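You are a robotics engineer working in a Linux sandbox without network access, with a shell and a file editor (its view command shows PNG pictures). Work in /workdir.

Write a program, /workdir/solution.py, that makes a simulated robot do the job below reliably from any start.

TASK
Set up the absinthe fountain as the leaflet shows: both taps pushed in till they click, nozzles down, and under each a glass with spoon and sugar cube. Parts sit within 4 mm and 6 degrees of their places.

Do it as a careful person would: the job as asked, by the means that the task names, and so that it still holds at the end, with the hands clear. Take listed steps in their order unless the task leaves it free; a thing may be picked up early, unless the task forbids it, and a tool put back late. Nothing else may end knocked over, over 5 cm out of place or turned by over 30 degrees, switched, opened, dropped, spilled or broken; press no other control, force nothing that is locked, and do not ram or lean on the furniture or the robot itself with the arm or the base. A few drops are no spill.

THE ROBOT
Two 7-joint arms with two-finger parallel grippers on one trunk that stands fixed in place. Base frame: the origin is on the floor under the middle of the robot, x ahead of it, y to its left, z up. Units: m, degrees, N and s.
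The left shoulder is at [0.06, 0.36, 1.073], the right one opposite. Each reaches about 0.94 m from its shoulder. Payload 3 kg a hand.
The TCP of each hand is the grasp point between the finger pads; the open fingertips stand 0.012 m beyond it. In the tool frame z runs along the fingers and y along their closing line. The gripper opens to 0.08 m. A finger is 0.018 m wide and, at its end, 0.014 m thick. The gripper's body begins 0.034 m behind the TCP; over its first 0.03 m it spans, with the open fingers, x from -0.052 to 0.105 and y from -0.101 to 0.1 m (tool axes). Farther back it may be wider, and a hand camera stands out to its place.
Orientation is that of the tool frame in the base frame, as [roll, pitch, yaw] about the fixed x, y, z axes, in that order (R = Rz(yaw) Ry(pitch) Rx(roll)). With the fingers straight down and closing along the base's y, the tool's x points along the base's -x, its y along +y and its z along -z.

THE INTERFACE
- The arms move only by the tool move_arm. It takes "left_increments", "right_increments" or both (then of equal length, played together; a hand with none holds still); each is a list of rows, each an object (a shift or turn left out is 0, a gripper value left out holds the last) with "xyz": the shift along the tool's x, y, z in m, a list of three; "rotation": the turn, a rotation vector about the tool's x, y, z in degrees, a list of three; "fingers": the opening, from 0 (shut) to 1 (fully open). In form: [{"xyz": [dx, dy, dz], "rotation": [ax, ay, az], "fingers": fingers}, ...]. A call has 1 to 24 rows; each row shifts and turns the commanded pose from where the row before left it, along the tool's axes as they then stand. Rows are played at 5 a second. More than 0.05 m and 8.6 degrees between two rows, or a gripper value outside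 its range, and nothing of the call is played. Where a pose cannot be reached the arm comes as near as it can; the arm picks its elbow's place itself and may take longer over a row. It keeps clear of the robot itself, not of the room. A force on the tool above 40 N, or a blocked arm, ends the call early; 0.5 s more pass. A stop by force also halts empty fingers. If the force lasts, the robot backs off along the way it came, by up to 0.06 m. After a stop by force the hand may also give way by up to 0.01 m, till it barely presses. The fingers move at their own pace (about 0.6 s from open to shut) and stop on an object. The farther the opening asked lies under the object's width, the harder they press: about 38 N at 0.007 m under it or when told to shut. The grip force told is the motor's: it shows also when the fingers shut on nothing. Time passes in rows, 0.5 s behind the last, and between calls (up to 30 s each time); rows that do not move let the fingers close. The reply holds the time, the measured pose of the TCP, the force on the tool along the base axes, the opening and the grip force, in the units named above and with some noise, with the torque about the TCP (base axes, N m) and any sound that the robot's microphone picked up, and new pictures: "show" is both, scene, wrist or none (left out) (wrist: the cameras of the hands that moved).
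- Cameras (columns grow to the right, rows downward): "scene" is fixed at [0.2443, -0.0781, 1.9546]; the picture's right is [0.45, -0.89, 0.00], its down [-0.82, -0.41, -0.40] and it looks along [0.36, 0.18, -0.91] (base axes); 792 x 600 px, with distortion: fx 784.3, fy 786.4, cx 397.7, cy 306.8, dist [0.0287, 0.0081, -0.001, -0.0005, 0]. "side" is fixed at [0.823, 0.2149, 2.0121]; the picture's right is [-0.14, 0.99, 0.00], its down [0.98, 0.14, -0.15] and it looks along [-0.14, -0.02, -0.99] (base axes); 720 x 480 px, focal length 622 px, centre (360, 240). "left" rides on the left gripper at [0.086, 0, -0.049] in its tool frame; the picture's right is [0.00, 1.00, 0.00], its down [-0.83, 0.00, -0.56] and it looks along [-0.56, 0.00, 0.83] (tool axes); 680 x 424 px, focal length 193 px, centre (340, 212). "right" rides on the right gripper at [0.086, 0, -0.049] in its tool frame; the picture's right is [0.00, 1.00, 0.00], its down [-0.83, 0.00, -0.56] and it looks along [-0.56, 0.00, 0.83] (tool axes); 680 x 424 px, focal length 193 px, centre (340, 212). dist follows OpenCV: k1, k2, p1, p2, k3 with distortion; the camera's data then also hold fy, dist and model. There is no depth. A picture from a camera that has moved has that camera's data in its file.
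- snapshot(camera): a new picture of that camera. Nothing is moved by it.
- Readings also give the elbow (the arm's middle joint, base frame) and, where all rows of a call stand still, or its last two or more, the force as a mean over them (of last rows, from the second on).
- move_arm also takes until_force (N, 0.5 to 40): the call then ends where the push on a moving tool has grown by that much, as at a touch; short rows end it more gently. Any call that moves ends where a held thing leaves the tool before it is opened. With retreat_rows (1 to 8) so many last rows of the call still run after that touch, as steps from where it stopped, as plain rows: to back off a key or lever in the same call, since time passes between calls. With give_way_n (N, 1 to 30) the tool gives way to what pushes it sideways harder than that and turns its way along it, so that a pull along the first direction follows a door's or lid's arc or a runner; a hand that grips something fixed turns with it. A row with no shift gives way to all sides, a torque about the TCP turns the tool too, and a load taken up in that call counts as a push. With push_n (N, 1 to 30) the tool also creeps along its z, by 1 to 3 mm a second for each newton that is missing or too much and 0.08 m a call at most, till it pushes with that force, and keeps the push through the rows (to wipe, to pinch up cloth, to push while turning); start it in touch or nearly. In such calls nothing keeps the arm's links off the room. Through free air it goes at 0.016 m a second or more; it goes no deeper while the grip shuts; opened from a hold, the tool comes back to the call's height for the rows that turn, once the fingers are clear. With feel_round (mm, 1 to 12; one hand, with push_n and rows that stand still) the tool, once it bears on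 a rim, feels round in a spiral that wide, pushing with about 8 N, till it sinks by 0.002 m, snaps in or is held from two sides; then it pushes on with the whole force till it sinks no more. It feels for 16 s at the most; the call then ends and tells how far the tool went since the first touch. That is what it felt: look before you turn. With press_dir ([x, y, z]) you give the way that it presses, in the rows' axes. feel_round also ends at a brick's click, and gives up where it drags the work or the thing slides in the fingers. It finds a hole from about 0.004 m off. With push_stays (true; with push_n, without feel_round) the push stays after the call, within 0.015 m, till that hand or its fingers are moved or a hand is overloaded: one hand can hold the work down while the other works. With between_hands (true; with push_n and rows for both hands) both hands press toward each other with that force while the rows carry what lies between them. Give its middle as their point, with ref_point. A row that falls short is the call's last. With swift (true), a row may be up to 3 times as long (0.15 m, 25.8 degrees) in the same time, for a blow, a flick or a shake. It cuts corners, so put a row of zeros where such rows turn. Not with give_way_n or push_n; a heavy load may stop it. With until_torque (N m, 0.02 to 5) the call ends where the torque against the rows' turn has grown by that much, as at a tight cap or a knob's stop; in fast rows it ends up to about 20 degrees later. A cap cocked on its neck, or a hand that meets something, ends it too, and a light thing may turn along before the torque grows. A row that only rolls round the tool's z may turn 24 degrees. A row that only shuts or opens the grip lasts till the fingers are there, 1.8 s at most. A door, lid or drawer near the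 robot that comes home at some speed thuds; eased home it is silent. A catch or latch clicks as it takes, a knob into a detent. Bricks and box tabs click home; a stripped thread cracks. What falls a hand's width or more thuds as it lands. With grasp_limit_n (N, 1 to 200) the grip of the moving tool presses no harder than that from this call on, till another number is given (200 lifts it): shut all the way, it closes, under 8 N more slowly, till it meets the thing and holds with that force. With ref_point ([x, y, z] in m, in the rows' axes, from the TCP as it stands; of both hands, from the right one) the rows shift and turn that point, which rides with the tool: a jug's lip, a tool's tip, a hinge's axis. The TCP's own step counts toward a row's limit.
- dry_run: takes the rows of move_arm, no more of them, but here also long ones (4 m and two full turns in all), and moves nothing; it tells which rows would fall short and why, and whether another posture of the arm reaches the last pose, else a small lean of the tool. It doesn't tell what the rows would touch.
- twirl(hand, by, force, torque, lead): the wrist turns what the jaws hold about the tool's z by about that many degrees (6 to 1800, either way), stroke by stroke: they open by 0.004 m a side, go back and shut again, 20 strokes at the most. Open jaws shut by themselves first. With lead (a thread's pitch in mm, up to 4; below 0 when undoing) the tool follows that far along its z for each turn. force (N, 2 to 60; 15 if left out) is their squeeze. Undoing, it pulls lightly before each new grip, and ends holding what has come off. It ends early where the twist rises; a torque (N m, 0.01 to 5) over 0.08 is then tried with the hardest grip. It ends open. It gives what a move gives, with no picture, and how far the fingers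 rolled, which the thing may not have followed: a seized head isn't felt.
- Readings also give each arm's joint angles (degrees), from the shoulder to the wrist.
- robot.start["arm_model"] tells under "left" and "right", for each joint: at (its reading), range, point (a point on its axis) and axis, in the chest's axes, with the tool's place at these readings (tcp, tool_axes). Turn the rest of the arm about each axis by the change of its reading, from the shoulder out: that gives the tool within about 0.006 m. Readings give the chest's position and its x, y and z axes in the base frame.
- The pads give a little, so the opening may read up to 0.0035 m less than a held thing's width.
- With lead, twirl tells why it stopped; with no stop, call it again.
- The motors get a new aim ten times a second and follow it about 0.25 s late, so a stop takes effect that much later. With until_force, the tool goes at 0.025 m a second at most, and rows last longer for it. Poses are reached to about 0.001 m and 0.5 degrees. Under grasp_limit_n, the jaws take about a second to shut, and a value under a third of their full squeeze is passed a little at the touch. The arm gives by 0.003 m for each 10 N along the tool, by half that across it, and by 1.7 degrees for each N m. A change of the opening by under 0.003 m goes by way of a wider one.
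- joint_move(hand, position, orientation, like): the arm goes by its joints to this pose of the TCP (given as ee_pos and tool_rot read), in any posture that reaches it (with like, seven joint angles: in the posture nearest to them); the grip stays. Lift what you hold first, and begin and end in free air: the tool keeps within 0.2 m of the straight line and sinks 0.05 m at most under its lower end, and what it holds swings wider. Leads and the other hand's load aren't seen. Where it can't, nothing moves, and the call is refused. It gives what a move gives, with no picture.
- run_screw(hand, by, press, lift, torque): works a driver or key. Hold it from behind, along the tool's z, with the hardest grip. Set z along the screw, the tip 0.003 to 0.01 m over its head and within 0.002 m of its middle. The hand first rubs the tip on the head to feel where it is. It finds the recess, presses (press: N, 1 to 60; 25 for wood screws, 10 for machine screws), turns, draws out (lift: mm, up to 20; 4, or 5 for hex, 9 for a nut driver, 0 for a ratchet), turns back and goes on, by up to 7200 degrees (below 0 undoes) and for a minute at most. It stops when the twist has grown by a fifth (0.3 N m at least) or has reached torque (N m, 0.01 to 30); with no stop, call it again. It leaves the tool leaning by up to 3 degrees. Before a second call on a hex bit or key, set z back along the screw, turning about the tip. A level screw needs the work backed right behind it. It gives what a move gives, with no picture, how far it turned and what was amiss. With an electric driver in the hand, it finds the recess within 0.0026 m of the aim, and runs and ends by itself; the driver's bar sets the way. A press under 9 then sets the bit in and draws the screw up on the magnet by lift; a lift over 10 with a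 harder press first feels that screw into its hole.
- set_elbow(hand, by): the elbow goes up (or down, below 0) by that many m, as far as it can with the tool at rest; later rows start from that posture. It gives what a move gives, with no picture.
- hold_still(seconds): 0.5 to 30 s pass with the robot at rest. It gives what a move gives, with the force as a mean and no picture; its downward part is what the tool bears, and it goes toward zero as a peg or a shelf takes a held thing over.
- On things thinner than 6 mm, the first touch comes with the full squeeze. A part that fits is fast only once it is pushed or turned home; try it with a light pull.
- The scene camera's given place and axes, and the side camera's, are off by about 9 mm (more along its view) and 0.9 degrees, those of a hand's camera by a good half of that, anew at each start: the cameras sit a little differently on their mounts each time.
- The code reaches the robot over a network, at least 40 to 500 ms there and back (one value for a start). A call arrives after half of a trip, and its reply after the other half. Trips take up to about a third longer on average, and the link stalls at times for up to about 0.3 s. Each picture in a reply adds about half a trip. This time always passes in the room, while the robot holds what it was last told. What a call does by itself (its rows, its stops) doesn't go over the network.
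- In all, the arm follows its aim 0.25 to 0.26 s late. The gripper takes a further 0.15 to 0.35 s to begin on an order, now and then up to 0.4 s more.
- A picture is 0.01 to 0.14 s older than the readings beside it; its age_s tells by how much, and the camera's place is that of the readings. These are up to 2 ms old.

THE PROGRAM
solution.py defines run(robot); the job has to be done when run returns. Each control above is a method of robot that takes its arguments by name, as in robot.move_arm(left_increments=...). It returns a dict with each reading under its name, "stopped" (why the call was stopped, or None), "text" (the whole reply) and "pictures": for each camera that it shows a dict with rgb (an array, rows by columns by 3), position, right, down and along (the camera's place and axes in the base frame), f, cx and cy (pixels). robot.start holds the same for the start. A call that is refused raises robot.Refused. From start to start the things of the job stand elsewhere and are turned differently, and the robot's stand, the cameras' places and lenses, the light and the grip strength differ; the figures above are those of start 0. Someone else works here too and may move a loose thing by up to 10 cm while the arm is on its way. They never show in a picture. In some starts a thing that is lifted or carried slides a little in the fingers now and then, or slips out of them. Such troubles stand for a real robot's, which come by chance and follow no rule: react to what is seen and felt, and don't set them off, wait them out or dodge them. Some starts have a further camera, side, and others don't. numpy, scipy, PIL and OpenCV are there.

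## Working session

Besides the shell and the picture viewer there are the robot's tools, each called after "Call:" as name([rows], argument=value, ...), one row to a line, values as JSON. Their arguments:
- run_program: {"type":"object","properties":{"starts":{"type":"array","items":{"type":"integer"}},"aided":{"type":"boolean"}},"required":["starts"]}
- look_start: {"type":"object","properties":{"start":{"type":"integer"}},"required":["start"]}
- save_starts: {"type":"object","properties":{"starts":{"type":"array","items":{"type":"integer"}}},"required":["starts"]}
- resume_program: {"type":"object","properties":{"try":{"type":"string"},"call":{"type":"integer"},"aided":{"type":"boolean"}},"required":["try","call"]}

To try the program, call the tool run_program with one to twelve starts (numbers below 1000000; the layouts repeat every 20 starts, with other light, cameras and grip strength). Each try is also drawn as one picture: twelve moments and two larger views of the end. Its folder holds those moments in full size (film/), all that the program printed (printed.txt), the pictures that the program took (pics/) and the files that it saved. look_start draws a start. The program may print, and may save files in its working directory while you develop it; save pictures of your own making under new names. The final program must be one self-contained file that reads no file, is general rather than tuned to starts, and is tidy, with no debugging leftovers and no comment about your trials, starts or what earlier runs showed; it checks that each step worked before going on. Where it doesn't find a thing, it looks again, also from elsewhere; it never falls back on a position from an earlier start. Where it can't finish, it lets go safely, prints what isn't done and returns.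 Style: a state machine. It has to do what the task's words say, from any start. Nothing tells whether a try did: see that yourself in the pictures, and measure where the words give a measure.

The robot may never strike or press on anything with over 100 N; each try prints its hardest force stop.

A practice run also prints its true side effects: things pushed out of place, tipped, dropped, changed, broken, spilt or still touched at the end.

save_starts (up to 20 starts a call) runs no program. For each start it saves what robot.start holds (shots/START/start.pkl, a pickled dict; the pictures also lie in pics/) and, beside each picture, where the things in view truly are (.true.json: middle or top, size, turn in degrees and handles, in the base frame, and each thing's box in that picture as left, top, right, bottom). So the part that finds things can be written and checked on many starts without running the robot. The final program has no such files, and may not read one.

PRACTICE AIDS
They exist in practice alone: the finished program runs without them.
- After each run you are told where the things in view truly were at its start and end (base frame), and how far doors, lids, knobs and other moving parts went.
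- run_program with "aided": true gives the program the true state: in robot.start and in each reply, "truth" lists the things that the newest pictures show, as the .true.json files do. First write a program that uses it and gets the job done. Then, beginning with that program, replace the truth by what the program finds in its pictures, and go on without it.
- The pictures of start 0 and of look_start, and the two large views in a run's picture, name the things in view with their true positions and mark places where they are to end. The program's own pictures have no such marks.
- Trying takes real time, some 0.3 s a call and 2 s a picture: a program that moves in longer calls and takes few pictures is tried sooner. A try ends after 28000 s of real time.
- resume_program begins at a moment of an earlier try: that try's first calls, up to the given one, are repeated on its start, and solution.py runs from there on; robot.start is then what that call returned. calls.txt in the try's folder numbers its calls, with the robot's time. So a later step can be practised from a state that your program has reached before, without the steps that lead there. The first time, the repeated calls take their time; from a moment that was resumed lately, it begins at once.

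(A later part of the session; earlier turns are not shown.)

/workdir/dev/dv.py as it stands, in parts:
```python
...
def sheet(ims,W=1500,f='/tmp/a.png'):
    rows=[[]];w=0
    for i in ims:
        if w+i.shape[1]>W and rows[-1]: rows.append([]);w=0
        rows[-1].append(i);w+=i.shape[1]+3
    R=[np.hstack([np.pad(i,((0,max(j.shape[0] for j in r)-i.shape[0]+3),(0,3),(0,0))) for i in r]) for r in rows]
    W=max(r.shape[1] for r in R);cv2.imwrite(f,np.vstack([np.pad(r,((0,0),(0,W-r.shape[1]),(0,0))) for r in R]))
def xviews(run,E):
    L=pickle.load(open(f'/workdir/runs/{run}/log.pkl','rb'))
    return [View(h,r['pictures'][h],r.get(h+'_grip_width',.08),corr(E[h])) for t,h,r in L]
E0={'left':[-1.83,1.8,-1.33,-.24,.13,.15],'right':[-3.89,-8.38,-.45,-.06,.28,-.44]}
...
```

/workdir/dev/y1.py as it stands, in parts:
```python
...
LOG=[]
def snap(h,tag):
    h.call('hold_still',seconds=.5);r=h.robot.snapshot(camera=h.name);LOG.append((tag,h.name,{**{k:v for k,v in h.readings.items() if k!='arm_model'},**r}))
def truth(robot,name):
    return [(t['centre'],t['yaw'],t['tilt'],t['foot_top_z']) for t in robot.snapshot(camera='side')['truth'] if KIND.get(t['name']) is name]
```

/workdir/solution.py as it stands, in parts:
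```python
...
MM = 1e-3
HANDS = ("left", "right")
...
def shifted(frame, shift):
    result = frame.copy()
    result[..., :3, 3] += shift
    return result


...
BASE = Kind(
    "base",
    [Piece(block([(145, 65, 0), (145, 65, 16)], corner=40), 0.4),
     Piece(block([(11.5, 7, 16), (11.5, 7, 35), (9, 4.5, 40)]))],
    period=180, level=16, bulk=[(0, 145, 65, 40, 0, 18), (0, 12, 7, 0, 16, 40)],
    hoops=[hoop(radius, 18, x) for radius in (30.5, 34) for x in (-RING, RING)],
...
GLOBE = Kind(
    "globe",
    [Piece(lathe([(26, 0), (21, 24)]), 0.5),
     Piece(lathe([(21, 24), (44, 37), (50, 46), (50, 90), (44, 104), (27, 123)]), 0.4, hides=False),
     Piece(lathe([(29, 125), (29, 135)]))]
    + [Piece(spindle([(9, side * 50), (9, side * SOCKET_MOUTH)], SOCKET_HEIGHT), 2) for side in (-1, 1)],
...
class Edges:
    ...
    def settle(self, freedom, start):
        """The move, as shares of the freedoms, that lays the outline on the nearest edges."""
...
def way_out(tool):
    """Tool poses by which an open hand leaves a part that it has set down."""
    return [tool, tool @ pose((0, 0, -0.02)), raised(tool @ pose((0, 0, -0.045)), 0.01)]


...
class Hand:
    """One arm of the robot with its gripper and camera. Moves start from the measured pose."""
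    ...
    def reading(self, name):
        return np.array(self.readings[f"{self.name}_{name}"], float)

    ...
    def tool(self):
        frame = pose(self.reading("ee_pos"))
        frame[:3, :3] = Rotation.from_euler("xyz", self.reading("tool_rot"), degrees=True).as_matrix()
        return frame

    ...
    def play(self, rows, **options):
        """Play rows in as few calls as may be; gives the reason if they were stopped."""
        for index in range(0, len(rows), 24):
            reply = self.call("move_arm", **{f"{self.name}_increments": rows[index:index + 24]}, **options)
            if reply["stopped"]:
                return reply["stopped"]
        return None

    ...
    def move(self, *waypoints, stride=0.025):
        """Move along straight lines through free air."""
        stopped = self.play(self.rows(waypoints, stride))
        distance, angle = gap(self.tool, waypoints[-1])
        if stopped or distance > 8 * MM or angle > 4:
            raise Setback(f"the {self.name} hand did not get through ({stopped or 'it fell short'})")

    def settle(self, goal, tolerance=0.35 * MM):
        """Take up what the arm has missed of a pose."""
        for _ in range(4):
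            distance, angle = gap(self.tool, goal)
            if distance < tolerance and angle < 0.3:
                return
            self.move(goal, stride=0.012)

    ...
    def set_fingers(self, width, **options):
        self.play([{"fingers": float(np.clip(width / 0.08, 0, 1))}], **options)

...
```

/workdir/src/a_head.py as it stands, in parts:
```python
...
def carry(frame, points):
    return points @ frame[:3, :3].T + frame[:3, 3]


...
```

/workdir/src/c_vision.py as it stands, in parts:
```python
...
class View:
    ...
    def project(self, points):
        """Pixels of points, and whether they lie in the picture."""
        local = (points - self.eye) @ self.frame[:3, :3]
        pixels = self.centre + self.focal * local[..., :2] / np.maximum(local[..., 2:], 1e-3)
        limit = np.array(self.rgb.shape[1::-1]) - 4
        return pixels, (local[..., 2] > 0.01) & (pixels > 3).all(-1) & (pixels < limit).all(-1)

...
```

View /workdir/runs/008_start0/film.png

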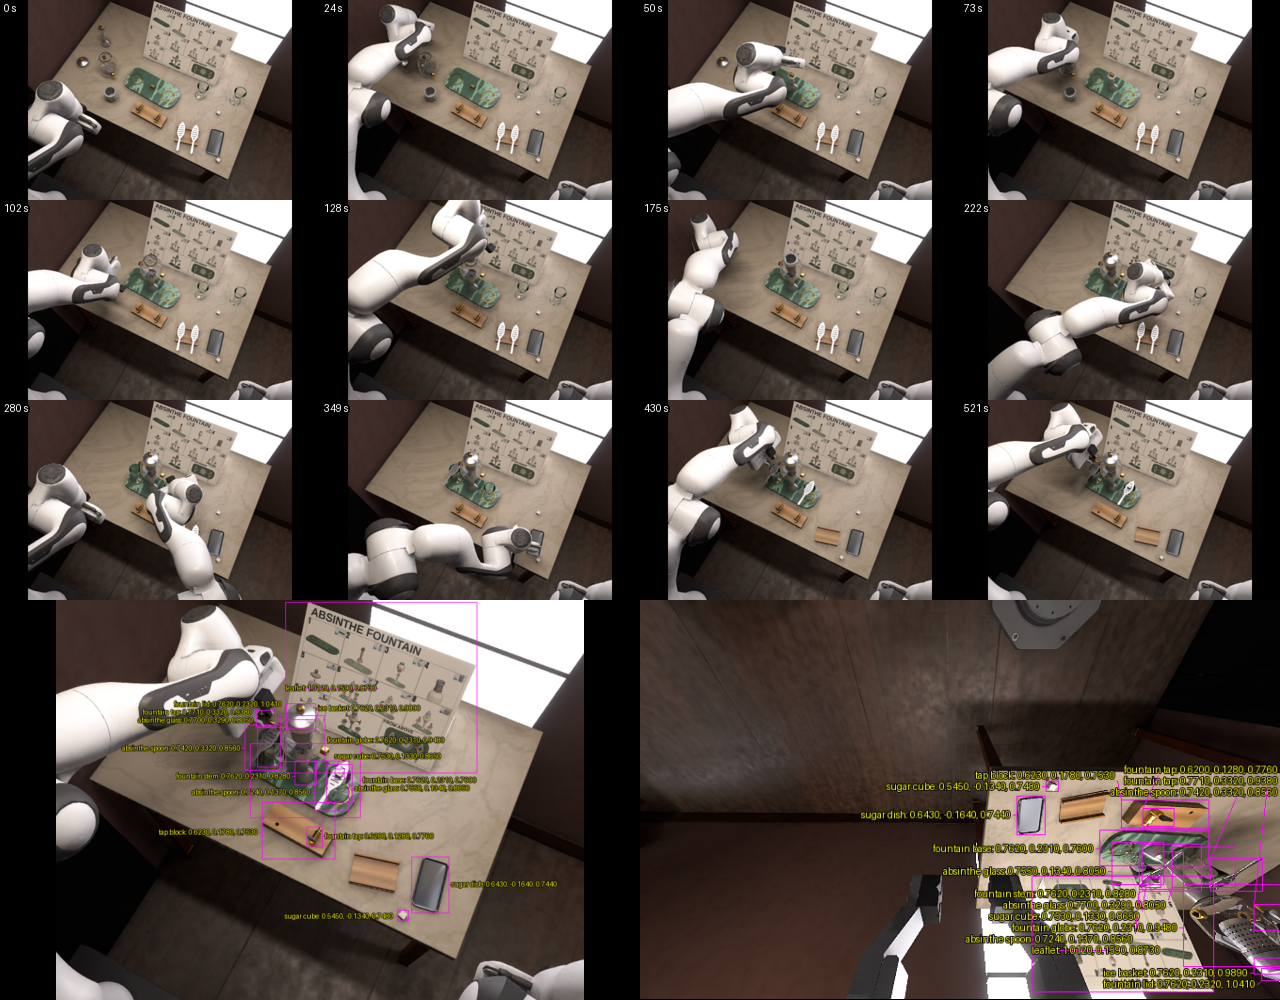

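```bash
cd /workdir; cat > dev/y3.py <<'EOF'
def run(robot):
  try:
    R=dict(robot.start);print(list(R));H={h:Hand(robot,h,R) for h in HANDS};h=H['left']
    d=-np.array([np.cos(np.radians(85)),np.sin(np.radians(85)),0]);p0=h.tool[:3,3]
    h.move(shifted(h.tool,d*.008),stride=.004)
    for i in range(24):
        s=h.play([{'xyz':(h.tool[:3,:3].T@d*.001).tolist()},{},{},{}])
        F=h.reading('force')
        print(i,'%.1f'%((h.tool[:3,3]-p0)@d*1e3),(h.tool[:3,3]-p0)*1e3,F,h.reading('wrist_torque'),s,[l for l in R['text'].split('\n') if 'sound' in l.lower() or 'click' in l],truth(robot,BASE),truth(robot,GLOBE))
        if abs(F@d)>22: break
    snap(h,'pushed');print(R['text'])
  finally: pickle.dump(LOG,open('log.pkl','wb'))
EOF
cat src/*.py dev/y1.py dev/y3.py > solution.py; python3 -c "import solution"
```

```text
(no output)
```

Call:
resume_program(try="runs/008_start0", call=383, aided=true)

```text
start 0: the program ran to its end; ended at 570 s after 75 calls; force stops 0; side effects: fountain tap a is still touched; picture: runs/009_start0/film.png
truly, at the start (base frame, m): fountain base middle [0.762, 0.231, 0.76], turned -95.0 degrees; fountain stem middle [0.896, 0.593, 0.812], turned 95.0 degrees; fountain globe middle [0.755, 0.482, 0.807], turned -126.0 degrees; ice basket middle [0.625, 0.391, 0.778], turned -50.0 degrees; fountain lid middle [0.735, 0.641, 0.761], turned -140.0 degrees; absinthe glass middle [0.84, -0.005, 0.789], turned 127.0 degrees; absinthe spoon middle [0.592, -0.004, 0.758], turned -166.0 degrees; sugar cube middle [0.786, -0.123, 0.748], turned -98.0 degrees; absinthe glass middle [0.891, -0.174, 0.789], turned 45.0 degrees; absinthe spoon middle [0.608, -0.068, 0.758], turned -166.0 degrees; sugar cube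 middle [0.569, -0.207, 0.748], turned -106.0 degrees; fountain tap middle [0.626, 0.228, 0.776], turned -93.0 degrees; fountain tap middle [0.62, 0.128, 0.776], turned -93.0 degrees; tap block middle [0.623, 0.178, 0.753], turned -93.0 degrees
truly, at the end (base frame, m): fountain base middle [0.762, 0.231, 0.76], turned -95.0 degrees; fountain stem middle [0.762, 0.228, 0.829], turned 85.0 degrees; fountain globe middle [0.762, 0.226, 0.95], turned -95.0 degrees; ice basket middle [0.763, 0.227, 0.991], turned -50.0 degrees; fountain lid middle [0.763, 0.227, 1.043], turned -139.0 degrees; absinthe glass middle [0.77, 0.328, 0.805], turned 101.0 degrees; absinthe spoon middle [0.741, 0.332, 0.856], turned 175.0 degrees; sugar cube middle [0.754, 0.133, 0.865], turned -95.0 degrees; absinthe glass middle [0.754, 0.133, 0.805], turned 55.0 degrees; absinthe spoon middle [0.724, 0.137, 0.856], turned 175.0 degrees; sugar cube middle [0.545, -0.134, 0.748], turned -107.0 degrees; fountain tap middle [0.769, 0.305, 0.941], turned 175.0 degrees; fountain tap middle [0.62, 0.128, 0.776], turned -93.0 degrees; tap block middle [0.623, 0.178, 0.753], turned -93.0 degrees; leaflet middle [1.012, 0.159, 0.873], turned -89.0 degrees; spoon rest middle [0.611, -0.033, 0.748], turned -76.0 degrees
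2.3 -21.3   1.3] [0.2 1.8 3.6] [-0.08  0.01 -0.01] None [] [([0.762, 0.231, 0.76], -95.0, 0, [0.74, 0.78])] [([0.762, 0.231, 0.949], -95.0, 0, [0.881, 1.016])]
15 22.2 [ -2.  -22.1   1.4] [-0.3  2.6  2.6] [-0.01  0.02  0.02] None [] [([0.762, 0.231, 0.76], -95.0, 0, [0.74, 0.78])] [([0.762, 0.23, 0.949], -95.0, 0, [0.881, 1.016])]
16 22.3 [ -2.  -22.2   1.4] [0.8 2.7 2.5] [-0.03 -0.02 -0.01] None [] [([0.762, 0.231, 0.76], -95.0, 0, [0.74, 0.78])] [([0.762, 0.23, 0.949], -95.0, 0, [0.881, 1.016])]
17 22.8 [ -2.4 -22.7   1.7] [-0.7  4.1  4.3] [ 0.02  0.   -0.04] None [] [([0.762, 0.231, 0.76], -95.0, 0, [0.74, 0.78])] [([0.762, 0.23, 0.949], -95.0, 0, [0.881, 1.016])]
18 23.0 [ -1.9 -22.9   1.8] [-1.4  5.8  5. ] [ 0.04  0.09 -0.1 ] None [] [([0.762, 0.231, 0.76], -95.0, 0, [0.74, 0.78])] [([0.763, 0.23, 0.949], -95.0, 0, [0.881, 1.017])]
19 23.5 [ -2.2 -23.4   2.2] [-0.6  5.5  4.6] [ 0.08  0.03 -0.05] None [] [([0.762, 0.231, 0.76], -95.0, 0, [0.74, 0.78])] [([0.762, 0.23, 0.949], -95.0, 0, [0.881, 1.016])]
20 24.3 [ -1.9 -24.2   2.3] [-1.2  5.5  4.2] [ 0.16  0.03 -0.06] None [] [([0.762, 0.231, 0.76], -95.0, 0, [0.74, 0.78])] [([0.763, 0.229, 0.949], -95.0, 0, [0.881, 1.017])]
21 24.7 [ -1.9 -24.6   2.7] [-0.3  7.   4.2] [ 0.22  0.04 -0.05] None [] [([0.762, 0.231, 0.76], -95.0, 0, [0.74, 0.78])] [([0.763, 0.228, 0.949], -95.0, 0, [0.882, 1.017])]
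22 25.3 [ -2.2 -25.2   3. ] [-0.3  6.9  5.7] [ 0.18  0.   -0.06] None [] [([0.762, 0.231, 0.76], -95.0, 0, [0.74, 0.78])] [([0.763, 0.227, 0.95], -95.0, 0, [0.882, 1.017])]
23 26.2 [ -2.4 -26.1   3.2] [0.2 6.5 6. ] [ 0.14  0.02 -0.03] None [] [([0.762, 0.231, 0.76], -95.0, 0, [0.74, 0.78])] [([0.763, 0.227, 0.95], -95.0, 0, [0.882, 1.018])]
t: 569.9
left_ee_pos: [0.7691, 0.3073, 0.9476]
left_tool_rot: [179.6, 23.6, 85.2]
left_force: [0.5, 5.3, 6.0]
left_mean force: [0.22, 6.56, 5.98]
left_wrist_torque: [0.08, 0.02, -0.03]
left_grip_width: 0.016
left_grasp_force: 37.9
left_joint angles: [-22.8, 40.8, 28.7, 84.2, 6.1, 60.4, -97.9]
left_elbow: [0.3177, 0.4261, 1.2636]
right_ee_pos: [0.4209, -0.35, 1.0808]
right_tool_rot: [-179.9, -0.1, -180.0]
right_force: [-0.4, 0.0, 0.1]
right_mean force: [-0.13, 0.06, -0.03]
right_wrist_torque: [0.0, 0.0, -0.01]
right_grip_width: 0.0254
right_grasp_force: 0.0
right_joint angles: [-18.6, -35.7, 18.3, 149.5, 11.5, 65.4, -8.4]
right_elbow: [-0.043, -0.2976, 1.3775]
chest position: [0.0001, 0.0001, 1.0729]
chest axes: [[1.0, 0.0, 0.0001], [0.0, 1.0, -0.0001], [-0.0001, 0.0001, 1.0]]
```

```bash
cd /workdir; head -16 runs/009_start0/printed.txt | cut -c1-260
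```

```text
['stopped', 'text', 't', 'left_ee_pos', 'left_tool_rot', 'left_force', 'left_mean force', 'left_wrist_torque', 'left_grip_width', 'left_grasp_force', 'left_joint angles', 'left_elbow', 'right_ee_pos', 'right_tool_rot', 'right_force', 'right_mean force', 'right
0 8.5 [-1.2 -8.4  0.5] [-0.3  0.4 -0.9] [-0.05 -0.01  0.01] None [] [([0.762, 0.231, 0.76], -95.0, 0, [0.74, 0.78])] [([0.762, 0.231, 0.948], -95.0, 0, [0.881, 1.016])]
1 9.3 [-0.9 -9.3  0.2] [ 0.4 -0.4 -0.5] [-0.02 -0.02 -0.01] None [] [([0.762, 0.231, 0.76], -95.0, 0, [0.74, 0.78])] [([0.762, 0.231, 0.948], -95.0, 0, [0.881, 1.016])]
2 10.8 [ -1.1 -10.7   0.4] [ 0.5 -0.3 -0.8] [0.   0.01 0.02] None [] [([0.762, 0.231, 0.76], -95.0, 0, [0.74, 0.78])] [([0.762, 0.231, 0.948], -95.0, 0, [0.881, 1.016])]
3 10.8 [ -1.1 -10.7   0.3] [ 0.2  0.2 -0.1] [0.   0.02 0.  ] None [] [([0.762, 0.231, 0.76], -95.0, 0, [0.74, 0.78])] [([0.762, 0.231, 0.948], -95.0, 0, [0.881, 1.016])]
4 12.1 [ -1.7 -12.   -0.2] [0.2 0.3 0.1] [-0.01 -0.01  0.01] None [] [([0.762, 0.231, 0.76], -95.0, 0, [0.74, 0.78])] [([0.762, 0.231, 0.948], -95.0, 0, [0.881, 1.016])]
5 12.6 [ -1.  -12.6   0.1] [-0.2  1.   0.6] [-0.01  0.03  0.  ] None [] [([0.762, 0.231, 0.76], -95.0, 0, [0.74, 0.78])] [([0.762, 0.23, 0.948], -95.0, 0, [0.881, 1.016])]
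6 14.0 [ -1.4 -13.9   0.7] [-0.3  1.   0.6] [-0.02  0.02  0.  ] None [] [([0.762, 0.231, 0.76], -95.0, 0, [0.74, 0.78])] [([0.762, 0.23, 0.949], -95.0, 0, [0.881, 1.016])]
7 14.9 [ -1.6 -14.8   1.1] [0.1 2.1 1.3] [-0.03  0.01  0.01] None [] [([0.762, 0.231, 0.76], -95.0, 0, [0.74, 0.78])] [([0.762, 0.23, 0.949], -95.0, 0, [0.881, 1.016])]
8 15.2 [ -1.9 -15.1   1.3] [0.1 3.4 2.7] [-0.02 -0.01  0.03] None [] [([0.762, 0.231, 0.76], -95.0, 0, [0.74, 0.78])] [([0.762, 0.229, 0.949], -95.0, 0, [0.881, 1.016])]
9 16.0 [ -1.7 -15.9   1.7] [0.  2.8 2.9] [-0.05  0.04  0.03] None [] [([0.762, 0.231, 0.76], -95.0, 0, [0.74, 0.78])] [([0.762, 0.229, 0.949], -95.0, 0, [0.881, 1.017])]
10 16.2 [ -1.6 -16.1   1.9] [-0.1  3.3  3.1] [-0.06  0.03 -0.02] None [] [([0.762, 0.231, 0.76], -95.0, 0, [0.74, 0.78])] [([0.762, 0.229, 0.949], -95.0, 0, [0.881, 1.017])]
11 16.8 [ -1.4 -16.7   2.3] [-0.1  4.7  4. ] [-0.09  0.04  0.01] None [] [([0.762, 0.231, 0.76], -95.0, 0, [0.74, 0.78])] [([0.762, 0.233, 0.949], -95.0, 2, [0.88, 1.018])]
12 20.3 [ -1.5 -20.2   1.1] [0.2 0.3 1.3] [-0.09  0.05 -0.01] None [] [([0.762, 0.231, 0.76], -95.0, 0, [0.74, 0.78])] [([0.762, 0.231, 0.949], -96.0, 0, [0.881, 1.016])]
13 20.9 [ -2.  -20.8   1.4] [0.8 0.5 2. ] [-0.04  0.01  0.01] None [] [([0.762, 0.231, 0.76], -95.0, 0, [0.74, 0.78])] [([0.762, 0.231, 0.949], -96.0, 0, [0.881, 1.017])]
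14 21.4 [ -2.3 -21.3   1.3] [0.2 1.8 3.6] [-0.08  0.01 -0.01] None [] [([0.762, 0.231, 0.76], -95.0, 0, [0.74, 0.78])] [([0.762, 0.231, 0.949], -95.0, 0, [0.881, 1.016])]
```

```bash
cd /workdir; head -1 runs/009_start0/printed.txt; cat >> dev/y1.py <<'EOF'
def odd(R): return [l for l in R['text'].split('\n') if not l.startswith(('left_','right_','chest','t:'))]
EOF
cat > dev/y3.py <<'EOF'
def run(robot):
  try:
    R=dict(robot.start);H={h:Hand(robot,h,R) for h in HANDS};h=H['left']
    d=-np.array([np.cos(np.radians(85)),np.sin(np.radians(85)),0]);p0=h.tool[:3,3]
    def rep(i,s=None):
        tr=robot.snapshot(camera='side')['truth']
        g=[(t['centre'],t['tilt']) for t in tr if t['name'] in('fountain globe',) or t['name']=='fountain tap' and t['centre'][2]>.9]
        print(i,(h.tool[:3,3]-p0)*1e3,h.reading('force'),s,odd(R),g)
    h.move(shifted(h.tool,d*.008),stride=.004)
    for i in range(8):
        s=h.play([{'xyz':(h.tool[:3,:3].T@d*.0018).tolist()},{},{}]);rep(i,s)
    snap(h,'pushed')
    for i in range(4):
        s=h.play([{'xyz':(h.tool[:3,:3].T@d*-.0015).tolist()},{},{}]);rep(-i,s)
    s=h.play([{'xyz':(h.tool[:3,:3].T@d*.006).tolist()},{},{}]);rep('in',s)
    h.set_fingers(.026);rep('open');h.move(*way_out(h.tool)[1:],stride=.012);snap(h,'out');rep('out')
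  finally: pickle.dump(LOG,open('log.pkl','wb'))
EOF
cat src/*.py dev/y1.py dev/y3.py > solution.py; python3 -c "import solution"
```

```text
['stopped', 'text', 't', 'left_ee_pos', 'left_tool_rot', 'left_force', 'left_mean force', 'left_wrist_torque', 'left_grip_width', 'left_grasp_force', 'left_joint angles', 'left_elbow', 'right_ee_pos', 'right_tool_rot', 'right_force', 'right_mean force', 'right_wrist_torque', 'right_grip_width', 'right_grasp_force', 'right_joint angles', 'right_elbow', 'chest position', 'chest axes', 'truth', 'pictures', 'arm_model']
```

Call:
resume_program(try="runs/008_start0", call=383, aided=true)

```text
start 0: the program ran to its end; ended at 544 s after 35 calls; force stops 0; side effects: none; picture: runs/010_start0/film.png
truly, at the start (base frame, m): fountain base middle [0.762, 0.231, 0.76], turned -95.0 degrees; fountain stem middle [0.896, 0.593, 0.812], turned 95.0 degrees; fountain globe middle [0.755, 0.482, 0.807], turned -126.0 degrees; ice basket middle [0.625, 0.391, 0.778], turned -50.0 degrees; fountain lid middle [0.735, 0.641, 0.761], turned -140.0 degrees; absinthe glass middle [0.84, -0.005, 0.789], turned 127.0 degrees; absinthe spoon middle [0.592, -0.004, 0.758], turned -166.0 degrees; sugar cube middle [0.786, -0.123, 0.748], turned -98.0 degrees; absinthe glass middle [0.891, -0.174, 0.789], turned 45.0 degrees; absinthe spoon middle [0.608, -0.068, 0.758], turned -166.0 degrees; sugar cube middle [0.569, -0.207, 0.748], turned -106.0 degrees; fountain tap middle [0.626, 0.228, 0.776], turned -93.0 degrees; fountain tap middle [0.62, 0.128, 0.776], turned -93.0 degrees; tap block middle [0.623, 0.178, 0.753], turned -93.0 degrees
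truly, at the end (base frame, m): fountain base middle [0.762, 0.231, 0.76], turned -95.0 degrees; fountain stem middle [0.762, 0.231, 0.828], turned 85.0 degrees; fountain globe middle [0.762, 0.231, 0.948], turned -96.0 degrees; ice basket middle [0.763, 0.232, 0.989], turned -51.0 degrees; fountain lid middle [0.763, 0.233, 1.041], turned -141.0 degrees; absinthe glass middle [0.77, 0.328, 0.805], turned 100.0 degrees; absinthe spoon middle [0.737, 0.327, 0.856], turned 176.0 degrees; sugar cube middle [0.754, 0.133, 0.865], turned -95.0 degrees; absinthe glass middle [0.754, 0.133, 0.805], turned 55.0 degrees; absinthe spoon middle [0.724, 0.137, 0.856], turned 175.0 degrees; sugar cube middle [0.545, -0.134, 0.748], turned -107.0 degrees; fountain tap middle [0.913, 0.28, 0.762], turned -169.0 degrees; fountain tap middle [0.62, 0.128, 0.776], turned -93.0 degrees; tap block middle [0.623, 0.178, 0.753], turned -93.0 degrees; leaflet middle [1.013, 0.159, 0.873], turned -90.0 degrees; sugar dish middle [0.642, -0.164, 0.744], turned 8.0 degrees
0 [-1.1 -8.8  0.3] [-0.3  0.4 -0.9] None ["left joints allow a turn about the tool's z of: [130.0, -230.0]"] [([0.762, 0.231, 0.948], 0), ([0.77, 0.323, 0.938], 90)]
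1 [ -1.2 -10.6   0.2] [ 0.4 -0.4 -0.5] None ["left joints allow a turn about the tool's z of: [130.0, -230.0]"] [([0.762, 0.231, 0.948], 0), ([0.77, 0.321, 0.938], 90)]
2 [ -1.1 -12.6   0.1] [-0.8  0.1 -0.5] None ["left joints allow a turn about the tool's z of: [130.0, -230.0]"] [([0.762, 0.23, 0.948], 0), ([0.77, 0.32, 0.937], 90)]
3 [ -1.6 -13.4   0.5] [0.5 0.7 0.6] None ["left joints allow a turn about the tool's z of: [130.0, -230.0]"] [([0.762, 0.23, 0.949], 0), ([0.77, 0.319, 0.938], 90)]
4 [ -1.4 -14.8   1.3] [-0.2  2.4  1.8] None ["left joints allow a turn about the tool's z of: [130.0, -230.0]"] [([0.762, 0.229, 0.949], 0), ([0.77, 0.317, 0.939], 90)]
5 [ -1.1 -15.7   1.8] [0.4 3.1 2.7] None ["left joints allow a turn about the tool's z of: [130.0, -230.0]"] [([0.762, 0.228, 0.949], 1), ([0.77, 0.316, 0.939], 90)]
6 [ -1.3 -17.5   2.8] [0.8 6.  4.6] None ["left joints allow a turn about the tool's z of: [130.0, -230.0]"] [([0.763, 0.227, 0.949], 1), ([0.77, 0.314, 0.94], 90)]
7 [ -1.5 -19.    3.7] [0.3 5.8 5.5] None ["left joints allow a turn about the tool's z of: [130.0, -230.0]"] [([0.762, 0.225, 0.949], 2), ([0.77, 0.313, 0.941], 90)]
0 [ -2.  -18.8   3.5] [0.  4.  5.2] None ["left joints allow a turn about the tool's z of: [130.0, -230.0]"] [([0.762, 0.225, 0.949], 2), ([0.77, 0.313, 0.941], 90)]
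-1 [ -1.6 -17.5   2.8] [-0.2  2.9  4.8] None ["left joints allow a turn about the tool's z of: [130.0, -230.0]"] [([0.762, 0.227, 0.949], 1), ([0.77, 0.314, 0.94], 90)]
-2 [ -1.6 -15.7   1.8] [0.6 2.7 2. ] None ["left joints allow a turn about the tool's z of: [130.0, -230.0]"] [([0.762, 0.229, 0.949], 0), ([0.77, 0.316, 0.939], 90)]
-3 [ -2.1 -14.2   1.1] [-0.5  1.6  1.9] None ["left joints allow a turn about the tool's z of: [130.0, -230.0]"] [([0.762, 0.23, 0.948], 0), ([0.77, 0.318, 0.939], 90)]
in [ -1.2 -18.3   3. ] [0.  5.2 5.5] None ["left joints allow a turn about the tool's z of: [130.0, -230.0]"] [([0.763, 0.226, 0.949], 1), ([0.77, 0.313, 0.941], 90)]
open [ -0.4 -19.1   3.6] [-0.2  0.4  0.1] None ["left joints allow a turn about the tool's z of: [130.0, -230.0]"] [([0.762, 0.231, 0.948], 0), ([0.771, 0.313, 0.938], 96)]
out [-0.6 -2.6 50.7] [0.1 0.7 0.5] None [] [([0.762, 0.231, 0.948], 0)]
```

```bash
cd /workdir; sed -i "s/'chest','t:'))\]/'chest','t:','left joints','right joints')) and l.strip()]/" dev/y1.py
cat > dev/y3.py <<'EOF'
def run(robot):
  try:
    R=dict(robot.start);H={h:Hand(robot,h,R) for h in HANDS};h=H['left']
    d=-np.array([np.cos(np.radians(85)),np.sin(np.radians(85)),0]);p0=h.tool[:3,3]
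    def rep(i,s=None):
        r=robot.snapshot(camera='side');tr=r['truth']
        g=[(t['centre'],t['tilt']) for t in tr if t['name'] in('fountain base','fountain globe',) or t['name']=='fountain tap' and t['centre'][2]>.9]
        print(i,(h.tool[:3,3]-p0)*1e3,h.reading('force'),[l[:70] for l in odd(R)],[l for l in r['text'].split('\n') if 'soun' in l or 'click' in l],g)
    h.move(shifted(h.tool,d*.008),stride=.004)
    T=h.tool[:3,:3].T
    for i in range(9):
        s=h.play([{'xyz':(T@d*.002).tolist()},{},{}]);rep(i,s)
        if abs(h.reading('force')@d)>14: break
    snap(h,'pushed')
    for i in range(6):
        s=h.play([{'xyz':(T@d*-.002).tolist()},{},{}]);rep(-i,s)
  finally: pickle.dump(LOG,open('log.pkl','wb'))
EOF
cat src/*.py dev/y1.py dev/y3.py > solution.py; python3 -c "import solution"
```

```text
(no output)
```

Call:
resume_program(try="runs/008_start0", call=383, aided=true)

```text
start 0: the program ran to its end; ended at 541 s after 33 calls; force stops 0; side effects: fountain tap a is still touched; picture: runs/011_start0/film.png
truly, at the start (base frame, m): fountain base middle [0.762, 0.231, 0.76], turned -95.0 degrees; fountain stem middle [0.896, 0.593, 0.812], turned 95.0 degrees; fountain globe middle [0.755, 0.482, 0.807], turned -126.0 degrees; ice basket middle [0.625, 0.391, 0.778], turned -50.0 degrees; fountain lid middle [0.735, 0.641, 0.761], turned -140.0 degrees; absinthe glass middle [0.84, -0.005, 0.789], turned 127.0 degrees; absinthe spoon middle [0.592, -0.004, 0.758], turned -166.0 degrees; sugar cube middle [0.786, -0.123, 0.748], turned -98.0 degrees; absinthe glass middle [0.891, -0.174, 0.789], turned 45.0 degrees; absinthe spoon middle [0.608, -0.068, 0.758], turned -166.0 degrees; sugar cube middle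 [0.569, -0.207, 0.748], turned -106.0 degrees; fountain tap middle [0.626, 0.228, 0.776], turned -93.0 degrees; fountain tap middle [0.62, 0.128, 0.776], turned -93.0 degrees; tap block middle [0.623, 0.178, 0.753], turned -93.0 degrees
truly, at the end (base frame, m): fountain base middle [0.762, 0.231, 0.76], turned -95.0 degrees; fountain stem middle [0.762, 0.231, 0.828], turned 85.0 degrees; fountain globe middle [0.762, 0.231, 0.948], turned -95.0 degrees; ice basket middle [0.762, 0.231, 0.989], turned -50.0 degrees; fountain lid middle [0.763, 0.232, 1.041], turned -140.0 degrees; absinthe glass middle [0.77, 0.328, 0.805], turned 101.0 degrees; absinthe spoon middle [0.741, 0.333, 0.856], turned 175.0 degrees; sugar cube middle [0.754, 0.133, 0.865], turned -95.0 degrees; absinthe glass middle [0.754, 0.133, 0.805], turned 55.0 degrees; absinthe spoon middle [0.724, 0.137, 0.856], turned 175.0 degrees; sugar cube middle [0.545, -0.134, 0.748], turned -107.0 degrees; fountain tap middle [0.77, 0.318, 0.937], turned 175.0 degrees; fountain tap middle [0.62, 0.128, 0.776], turned -93.0 degrees; tap block middle [0.623, 0.178, 0.753], turned -93.0 degrees; leaflet middle [1.012, 0.159, 0.873], turned -89.0 degrees; spoon rest middle [0.611, -0.033, 0.748], turned -76.0 degrees
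0 [-1.1 -8.8  0.3] [-0.3  0.4 -0.9] [] [] [([0.762, 0.231, 0.76], 0), ([0.762, 0.231, 0.948], 0), ([0.77, 0.323, 0.938], 90)]
1 [ -1.1 -11.    0. ] [ 0.4 -0.4 -0.5] [] [] [([0.762, 0.231, 0.76], 0), ([0.762, 0.231, 0.948], 0), ([0.77, 0.321, 0.937], 90)]
2 [ -0.9 -13.    0.3] [-0.7  0.4  0.1] [] [] [([0.762, 0.231, 0.76], 0), ([0.762, 0.23, 0.948], 0), ([0.77, 0.319, 0.938], 90)]
3 [ -1.3 -14.6   1.1] [0.1 1.6 1.4] [] [] [([0.762, 0.231, 0.76], 0), ([0.762, 0.229, 0.949], 0), ([0.77, 0.317, 0.938], 90)]
4 [ -1.3 -15.3   1.5] [-0.5  3.1  2.6] [] [] [([0.762, 0.231, 0.76], 0), ([0.762, 0.228, 0.949], 1), ([0.77, 0.317, 0.939], 90)]
5 [ -1.3 -17.7   2.7] [0.6 4.4 3.4] [] [] [([0.762, 0.231, 0.76], 0), ([0.762, 0.226, 0.949], 1), ([0.77, 0.314, 0.94], 90)]
6 [ -1.2 -18.4   3.2] [-0.1  5.7  5.3] [] [] [([0.762, 0.231, 0.76], 0), ([0.762, 0.225, 0.949], 2), ([0.77, 0.313, 0.941], 90)]
7 [ -1.1 -20.1   4.2] [0.2 5.6 6. ] [] [] [([0.762, 0.231, 0.76], 0), ([0.763, 0.223, 0.949], 2), ([0.77, 0.311, 0.942], 90)]
8 [ -1.8 -21.4   4. ] [0.3 7.1 7. ] [] [] [([0.762, 0.231, 0.76], 0), ([0.762, 0.222, 0.949], 3), ([0.77, 0.311, 0.942], 92)]
0 [ -1.6 -21.2   3.8] [0.  4.6 6.3] [] [] [([0.762, 0.231, 0.76], 0), ([0.762, 0.223, 0.949], 2), ([0.77, 0.311, 0.941], 92)]
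-1 [ -1.6 -19.3   2.7] [0.8 3.1 4.9] [] [] [([0.762, 0.231, 0.76], 0), ([0.762, 0.225, 0.949], 2), ([0.77, 0.313, 0.94], 92)]
-2 [ -2.3 -18.4   2.4] [0.7 2.9 2.3] [] [] [([0.762, 0.231, 0.76], 0), ([0.762, 0.226, 0.949], 1), ([0.769, 0.314, 0.94], 92)]
-3 [ -1.6 -16.7   1.5] [0.6 1.5 1.7] [] [] [([0.762, 0.231, 0.76], 0), ([0.762, 0.228, 0.949], 1), ([0.77, 0.316, 0.939], 92)]
-4 [ -2.  -15.1   0.8] [1.2 1.9 1. ] [] [] [([0.762, 0.231, 0.76], 0), ([0.762, 0.23, 0.949], 0), ([0.769, 0.317, 0.938], 92)]
-5 [ -1.5 -13.8   0.1] [0.  0.1 1.1] [] [] [([0.762, 0.231, 0.76], 0), ([0.762, 0.231, 0.948], 0), ([0.77, 0.318, 0.937], 92)]
```

```bash
cd /workdir; cat > /tmp/v.py <<'EOF'
exec(open('/workdir/dev/dv.py').read())
V=xviews('008_start0',E0);V2=xviews('011_start0',E0);V3=xviews('009_start0',E0)
def crop(v,c,r=45,sc=5):
    uv=v.project(np.array([c]))[0][0].astype(int);b=[max(uv[0]-r,0),max(uv[1]-r,0),uv[0]+r,uv[1]+r]
    im=cv2.resize(v.rgb[b[1]:b[3],b[0]:b[2],::-1].copy(),None,fx=sc,fy=sc,interpolation=cv2.INTER_CUBIC)
    return (255*(im/255.)**.7).astype(np.uint8)[::-1,::-1]
c=[.768,.30,.938]
sheet([crop(V[53],c),crop(V2[0],c),crop(V3[0],c),crop(V[52],carry(V[52].tool,np.zeros(3)))],1400)
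EOF
python3 /tmp/v.py
```

```text
(no output)
```

View /tmp/a.png

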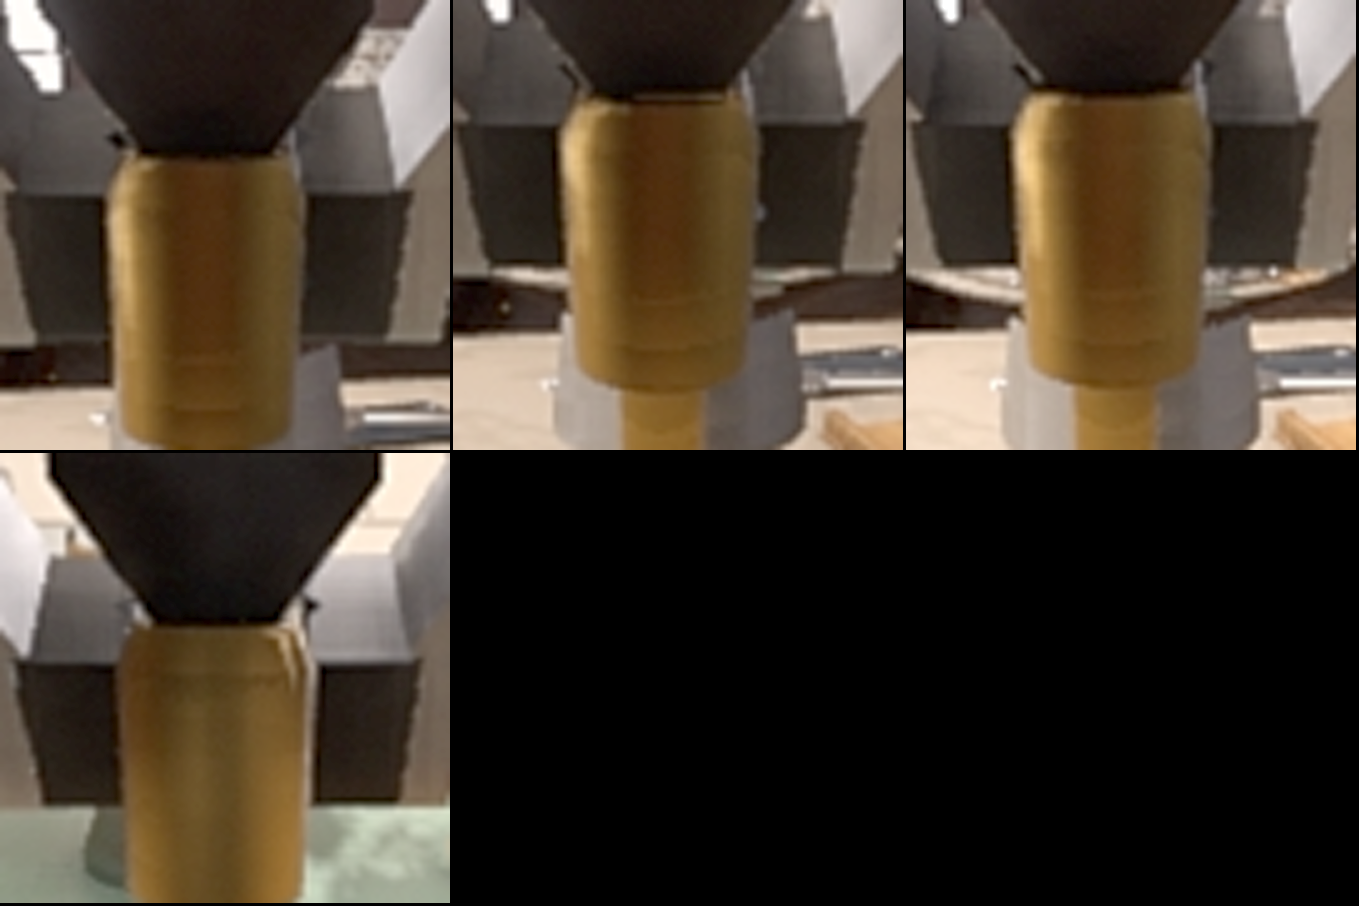

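```bash
cd /workdir; cat > dev/y3.py <<'EOF'
def run(robot):
  try:
    R=dict(robot.start);H={h:Hand(robot,h,R) for h in HANDS};h=H['left']
    d=-np.array([np.cos(np.radians(85)),np.sin(np.radians(85)),0]);e=np.cross((0,0,1),d);T0=h.tool;p0=T0[:3,3]
    def rep(i,s=None):
        r=robot.snapshot(camera='side');tr=r['truth']
        g=[(t['centre'],t['tilt']) for t in tr if t['name'] in('fountain globe',) or t['name']=='fountain tap' and t['centre'][2]>.9]
        q=(h.tool[:3,3]-p0)*1e3;F=h.reading('force')
        print(i,np.array([q@d,q@e,q[2]]),np.array([F@d,F@e,F[2]]),[l[:50] for l in odd(R)],g)
        return abs(g[0][0][1]-g[1][0][1])
    for de,dz in ((0,-1.2),(1.2,0),(-1.2,0),(0,1.2),(0,2.4)):
        S=shifted(T0,d*.008+e*de*MM+np.array([0,0,dz*MM]));h.move(S,stride=.004);h.settle(S,.0002)
        T=h.tool[:3,:3].T
        for i in range(3):
            s=h.play([{'xyz':(T@d*(.005 if i==0 else .003)/2).tolist()}]*2+[{},{}]);g=rep((de,dz),s)
        if g<.083: break
        h.play([{'xyz':(T@d*-.011/3).tolist()}]*3)
    if g<.083:
        h.set_fingers(.026);rep('open');h.move(*way_out(h.tool)[1:],stride=.012);snap(h,'out');rep('out')
  finally: pickle.dump(LOG,open('log.pkl','wb'))
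EOF
cat src/*.py dev/y1.py dev/y3.py > solution.py; python3 -c "import solution"
```

```text
(no output)
```

Call:
resume_program(try="runs/008_start0", call=383, aided=true)

```text
start 0: the program ran to its end; ended at 573 s after 61 calls; force stops 0; side effects: none; picture: runs/012_start0/film.png
truly, at the start (base frame, m): fountain base middle [0.762, 0.231, 0.76], turned -95.0 degrees; fountain stem middle [0.896, 0.593, 0.812], turned 95.0 degrees; fountain globe middle [0.755, 0.482, 0.807], turned -126.0 degrees; ice basket middle [0.625, 0.391, 0.778], turned -50.0 degrees; fountain lid middle [0.735, 0.641, 0.761], turned -140.0 degrees; absinthe glass middle [0.84, -0.005, 0.789], turned 127.0 degrees; absinthe spoon middle [0.592, -0.004, 0.758], turned -166.0 degrees; sugar cube middle [0.786, -0.123, 0.748], turned -98.0 degrees; absinthe glass middle [0.891, -0.174, 0.789], turned 45.0 degrees; absinthe spoon middle [0.608, -0.068, 0.758], turned -166.0 degrees; sugar cube middle [0.569, -0.207, 0.748], turned -106.0 degrees; fountain tap middle [0.626, 0.228, 0.776], turned -93.0 degrees; fountain tap middle [0.62, 0.128, 0.776], turned -93.0 degrees; tap block middle [0.623, 0.178, 0.753], turned -93.0 degrees
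truly, at the end (base frame, m): fountain base middle [0.762, 0.231, 0.76], turned -95.0 degrees; fountain stem middle [0.762, 0.231, 0.828], turned 85.0 degrees; fountain globe middle [0.762, 0.231, 0.948], turned -95.0 degrees; ice basket middle [0.762, 0.231, 0.989], turned -50.0 degrees; fountain lid middle [0.763, 0.232, 1.041], turned -140.0 degrees; absinthe glass middle [0.77, 0.328, 0.805], turned 101.0 degrees; absinthe spoon middle [0.741, 0.333, 0.856], turned 175.0 degrees; sugar cube middle [0.754, 0.133, 0.865], turned -95.0 degrees; absinthe glass middle [0.754, 0.133, 0.805], turned 55.0 degrees; absinthe spoon middle [0.724, 0.137, 0.856], turned 175.0 degrees; sugar cube middle [0.545, -0.134, 0.748], turned -107.0 degrees; fountain tap middle [0.77, 0.312, 0.938], turned 175.0 degrees; fountain tap middle [0.62, 0.128, 0.776], turned -93.0 degrees; tap block middle [0.623, 0.178, 0.753], turned -93.0 degrees; leaflet middle [1.012, 0.159, 0.873], turned -89.0 degrees; sugar dish middle [0.642, -0.164, 0.744], turned 8.0 degrees
(0, -1.2) [11.73  0.22 -1.3 ] [-0.47  0.76 -0.3 ] [] [([0.762, 0.23, 0.949], 0), ([0.771, 0.32, 0.936], 90)]
(0, -1.2) [14.37 -0.15 -0.2 ] [-2.67 -0.43  0.5 ] [] [([0.761, 0.227, 0.949], 1), ([0.77, 0.318, 0.937], 90)]
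(0, -1.2) [17.34  0.31  0.1 ] [-2.53  0.18  0.5 ] [] [([0.761, 0.223, 0.949], 2), ([0.77, 0.314, 0.937], 90)]
(1.2, 0) [13.09  1.85  0.  ] [-1.39 -0.12 -0.5 ] [] [([0.761, 0.228, 0.949], 1), ([0.772, 0.319, 0.937], 90)]
(1.2, 0) [15.85  1.29 -0.1 ] [-1.23  0.29 -0.7 ] [] [([0.761, 0.225, 0.949], 2), ([0.771, 0.316, 0.937], 90)]
(1.2, 0) [17.91  1.77  1.  ] [-2.97 -1.57  0.7 ] [] [([0.761, 0.223, 0.949], 2), ([0.772, 0.314, 0.938], 90)]
(-1.2, 0) [13.34 -1.04  0.8 ] [ 0.02 -0.2   0.8 ] [] [([0.762, 0.231, 0.948], 0), ([0.769, 0.319, 0.938], 90)]
(-1.2, 0) [15.41 -1.76  1.5 ] [-2.85  0.45  2.1 ] [] [([0.762, 0.229, 0.949], 1), ([0.769, 0.317, 0.939], 90)]
(-1.2, 0) [17.69 -1.46  2.6 ] [-3.71  1.08  4.1 ] [] [([0.761, 0.226, 0.949], 1), ([0.769, 0.315, 0.94], 90)]
(0, 1.2) [13.15  0.05  1.  ] [-0.24 -0.72 -0.9 ] [] [([0.762, 0.231, 0.948], 0), ([0.77, 0.319, 0.938], 90)]
(0, 1.2) [15.36 -0.06  1.8 ] [-3.66  0.58  2.3 ] [] [([0.762, 0.229, 0.949], 0), ([0.77, 0.317, 0.939], 90)]
(0, 1.2) [17.66  0.14  2.8 ] [-3.82 -1.14  3.  ] [] [([0.762, 0.227, 0.949], 1), ([0.77, 0.315, 0.94], 90)]
(0, 2.4) [13.85  0.01  2.7 ] [0.3  0.03 0.  ] [] [([0.762, 0.23, 0.948], 0), ([0.77, 0.318, 0.94], 90)]
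(0, 2.4) [16.93  0.38  2.4 ] [ 0.26  0.42 -2.1 ] [] [([0.762, 0.23, 0.949], 0), ([0.77, 0.315, 0.94], 90)]
(0, 2.4) [20.47  0.08  2.4 ] [ 0.42 -0.16 -1.6 ] [] [([0.762, 0.231, 0.948], 0), ([0.77, 0.312, 0.94], 90)]
open [20.46  0.18  2.8 ] [ 0.03 -0.4  -0.1 ] [] [([0.762, 0.231, 0.948], 0), ([0.77, 0.312, 0.938], 95)]
out [ 1.78  0.36 53.8 ] [ 0.12 -0.19  0.6 ] [] [([0.762, 0.231, 0.948], 0), ([0.77, 0.312, 0.938], 95)]
```

```bash
cd /workdir; cat > dev/y3.py <<'EOF'
def run(robot):
  try:
    R=dict(robot.start);H={h:Hand(robot,h,R) for h in HANDS};h=H['left']
    d=-np.array([np.cos(np.radians(85)),np.sin(np.radians(85)),0]);e=np.cross((0,0,1),d);T0=h.tool;p0=T0[:3,3]
    def rep(i,s=None):
        r=robot.snapshot(camera='side');tr=r['truth']
        g=[(t['centre'],t['tilt']) for t in tr if t['name'] in('fountain base','fountain globe',) or t['name']=='fountain tap' and t['centre'][2]>.9]
        q=(h.tool[:3,3]-p0)*1e3;F=h.reading('force')
        print(i,np.array([q@d,q@e,q[2]]),np.array([F@d,F@e,F[2]]),[l[:80] for l in odd(R)],[l for l in r['text'].split('\n') if 'soun' in l or 'click' in l],*g)
        return -F@d
    S=shifted(T0,d*.008+np.array([0,0,1.8*MM]));h.move(S,stride=.004);h.settle(S,.0002)
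    T=h.tool[:3,:3].T
    h.play([{'xyz':(T@d*.002).tolist()}]*6+[{},{}]);rep('in')
    for i in range(14):
        s=h.play([{'xyz':(T@d*.002).tolist()}]+[{},{}])
        if rep(i)>20 or odd(R): break
    h.play([{'xyz':(T@d*-.002).tolist()}]*(i+1)+[{},{}]);rep('back')
    h.play([{'xyz':(T@d*-.002).tolist()}]*2+[{},{}]);rep('pull')
    h.play([{'xyz':(T@d*.002).tolist()}]*3+[{},{}]);rep('again')
    h.set_fingers(.026);rep('open');h.move(*way_out(h.tool)[1:],stride=.012);snap(h,'out');rep('out')
  finally: pickle.dump(LOG,open('log.pkl','wb'))
EOF
cat src/*.py dev/y1.py dev/y3.py > solution.py; python3 -c "import solution"
```

```text
(no output)
```

Call:
resume_program(try="runs/008_start0", call=383, aided=true)

```text
start 0: the program ran to its end; ended at 538 s after 25 calls; force stops 0; side effects: none; picture: runs/013_start0/film.png
truly, at the start (base frame, m): fountain base middle [0.762, 0.231, 0.76], turned -95.0 degrees; fountain stem middle [0.896, 0.593, 0.812], turned 95.0 degrees; fountain globe middle [0.755, 0.482, 0.807], turned -126.0 degrees; ice basket middle [0.625, 0.391, 0.778], turned -50.0 degrees; fountain lid middle [0.735, 0.641, 0.761], turned -140.0 degrees; absinthe glass middle [0.84, -0.005, 0.789], turned 127.0 degrees; absinthe spoon middle [0.592, -0.004, 0.758], turned -166.0 degrees; sugar cube middle [0.786, -0.123, 0.748], turned -98.0 degrees; absinthe glass middle [0.891, -0.174, 0.789], turned 45.0 degrees; absinthe spoon middle [0.608, -0.068, 0.758], turned -166.0 degrees; sugar cube middle [0.569, -0.207, 0.748], turned -106.0 degrees; fountain tap middle [0.626, 0.228, 0.776], turned -93.0 degrees; fountain tap middle [0.62, 0.128, 0.776], turned -93.0 degrees; tap block middle [0.623, 0.178,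 0.753], turned -93.0 degrees
truly, at the end (base frame, m): fountain base middle [0.762, 0.231, 0.76], turned -95.0 degrees; fountain stem middle [0.762, 0.231, 0.828], turned 85.0 degrees; fountain globe middle [0.762, 0.23, 0.948], turned -95.0 degrees; ice basket middle [0.762, 0.23, 0.989], turned -50.0 degrees; fountain lid middle [0.763, 0.231, 1.041], turned -140.0 degrees; absinthe glass middle [0.77, 0.328, 0.805], turned 101.0 degrees; absinthe spoon middle [0.741, 0.333, 0.856], turned 175.0 degrees; sugar cube middle [0.754, 0.133, 0.865], turned -95.0 degrees; absinthe glass middle [0.754, 0.134, 0.805], turned 55.0 degrees; absinthe spoon middle [0.724, 0.137, 0.856], turned 175.0 degrees; sugar cube middle [0.545, -0.134, 0.748], turned -107.0 degrees; fountain tap middle [0.769, 0.31, 0.939], turned 175.0 degrees; fountain tap middle [0.62, 0.128, 0.776], turned -93.0 degrees; tap block middle [0.623, 0.178, 0.753], turned -93.0 degrees; leaflet middle [1.012, 0.159, 0.873], turned -89.0 degrees; sugar dish middle [0.642, -0.164, 0.744], turned 8.0 degrees
in [19.83  0.53  1.7 ] [-0.16 -0.52 -0.3 ] [] [] ([0.762, 0.231, 0.76], 0) ([0.762, 0.231, 0.948], 0) ([0.77, 0.312, 0.939], 90)
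0 [20.99 -0.07  1.7 ] [ 0.95  0.59 -0.1 ] [] [] ([0.762, 0.231, 0.76], 0) ([0.762, 0.231, 0.948], 0) ([0.77, 0.311, 0.939], 90)
1 [22.96  0.3   2.3 ] [-1.95  0.43  0.4 ] [] [] ([0.762, 0.231, 0.76], 0) ([0.762, 0.229, 0.949], 0) ([0.77, 0.309, 0.94], 90)
2 [24.66  0.35  3.2 ] [-2.9  -0.15  1.7 ] ['heard: snap'] [] ([0.762, 0.231, 0.76], 0) ([0.762, 0.228, 0.949], 1) ([0.77, 0.307, 0.94], 90)
back [20.07  0.05  1.7 ] [ 1.9   0.07 -1.3 ] [] [] ([0.762, 0.231, 0.76], 0) ([0.763, 0.233, 0.949], 1) ([0.77, 0.312, 0.939], 91)
pull [16.64  0.25  0.9 ] [ 3.42 -0.1  -1.8 ] [] [] ([0.762, 0.231, 0.76], 0) ([0.763, 0.237, 0.949], 2) ([0.77, 0.315, 0.938], 91)
again [21.17  0.15  1.3 ] [-0.39 -0.13 -3.7 ] [] [] ([0.762, 0.231, 0.76], 0) ([0.763, 0.232, 0.949], 1) ([0.77, 0.311, 0.939], 91)
open [21.17  0.15  1.2 ] [-0.61  0.05 -0.1 ] [] [] ([0.762, 0.231, 0.76], 0) ([0.762, 0.23, 0.948], 0) ([0.769, 0.31, 0.939], 90)
out [ 2.97 -0.64 52.8 ] [ 0.62 -1.35  0.6 ] [] [] ([0.762, 0.231, 0.76], 0) ([0.762, 0.23, 0.948], 0) ([0.769, 0.31, 0.939], 90)
```

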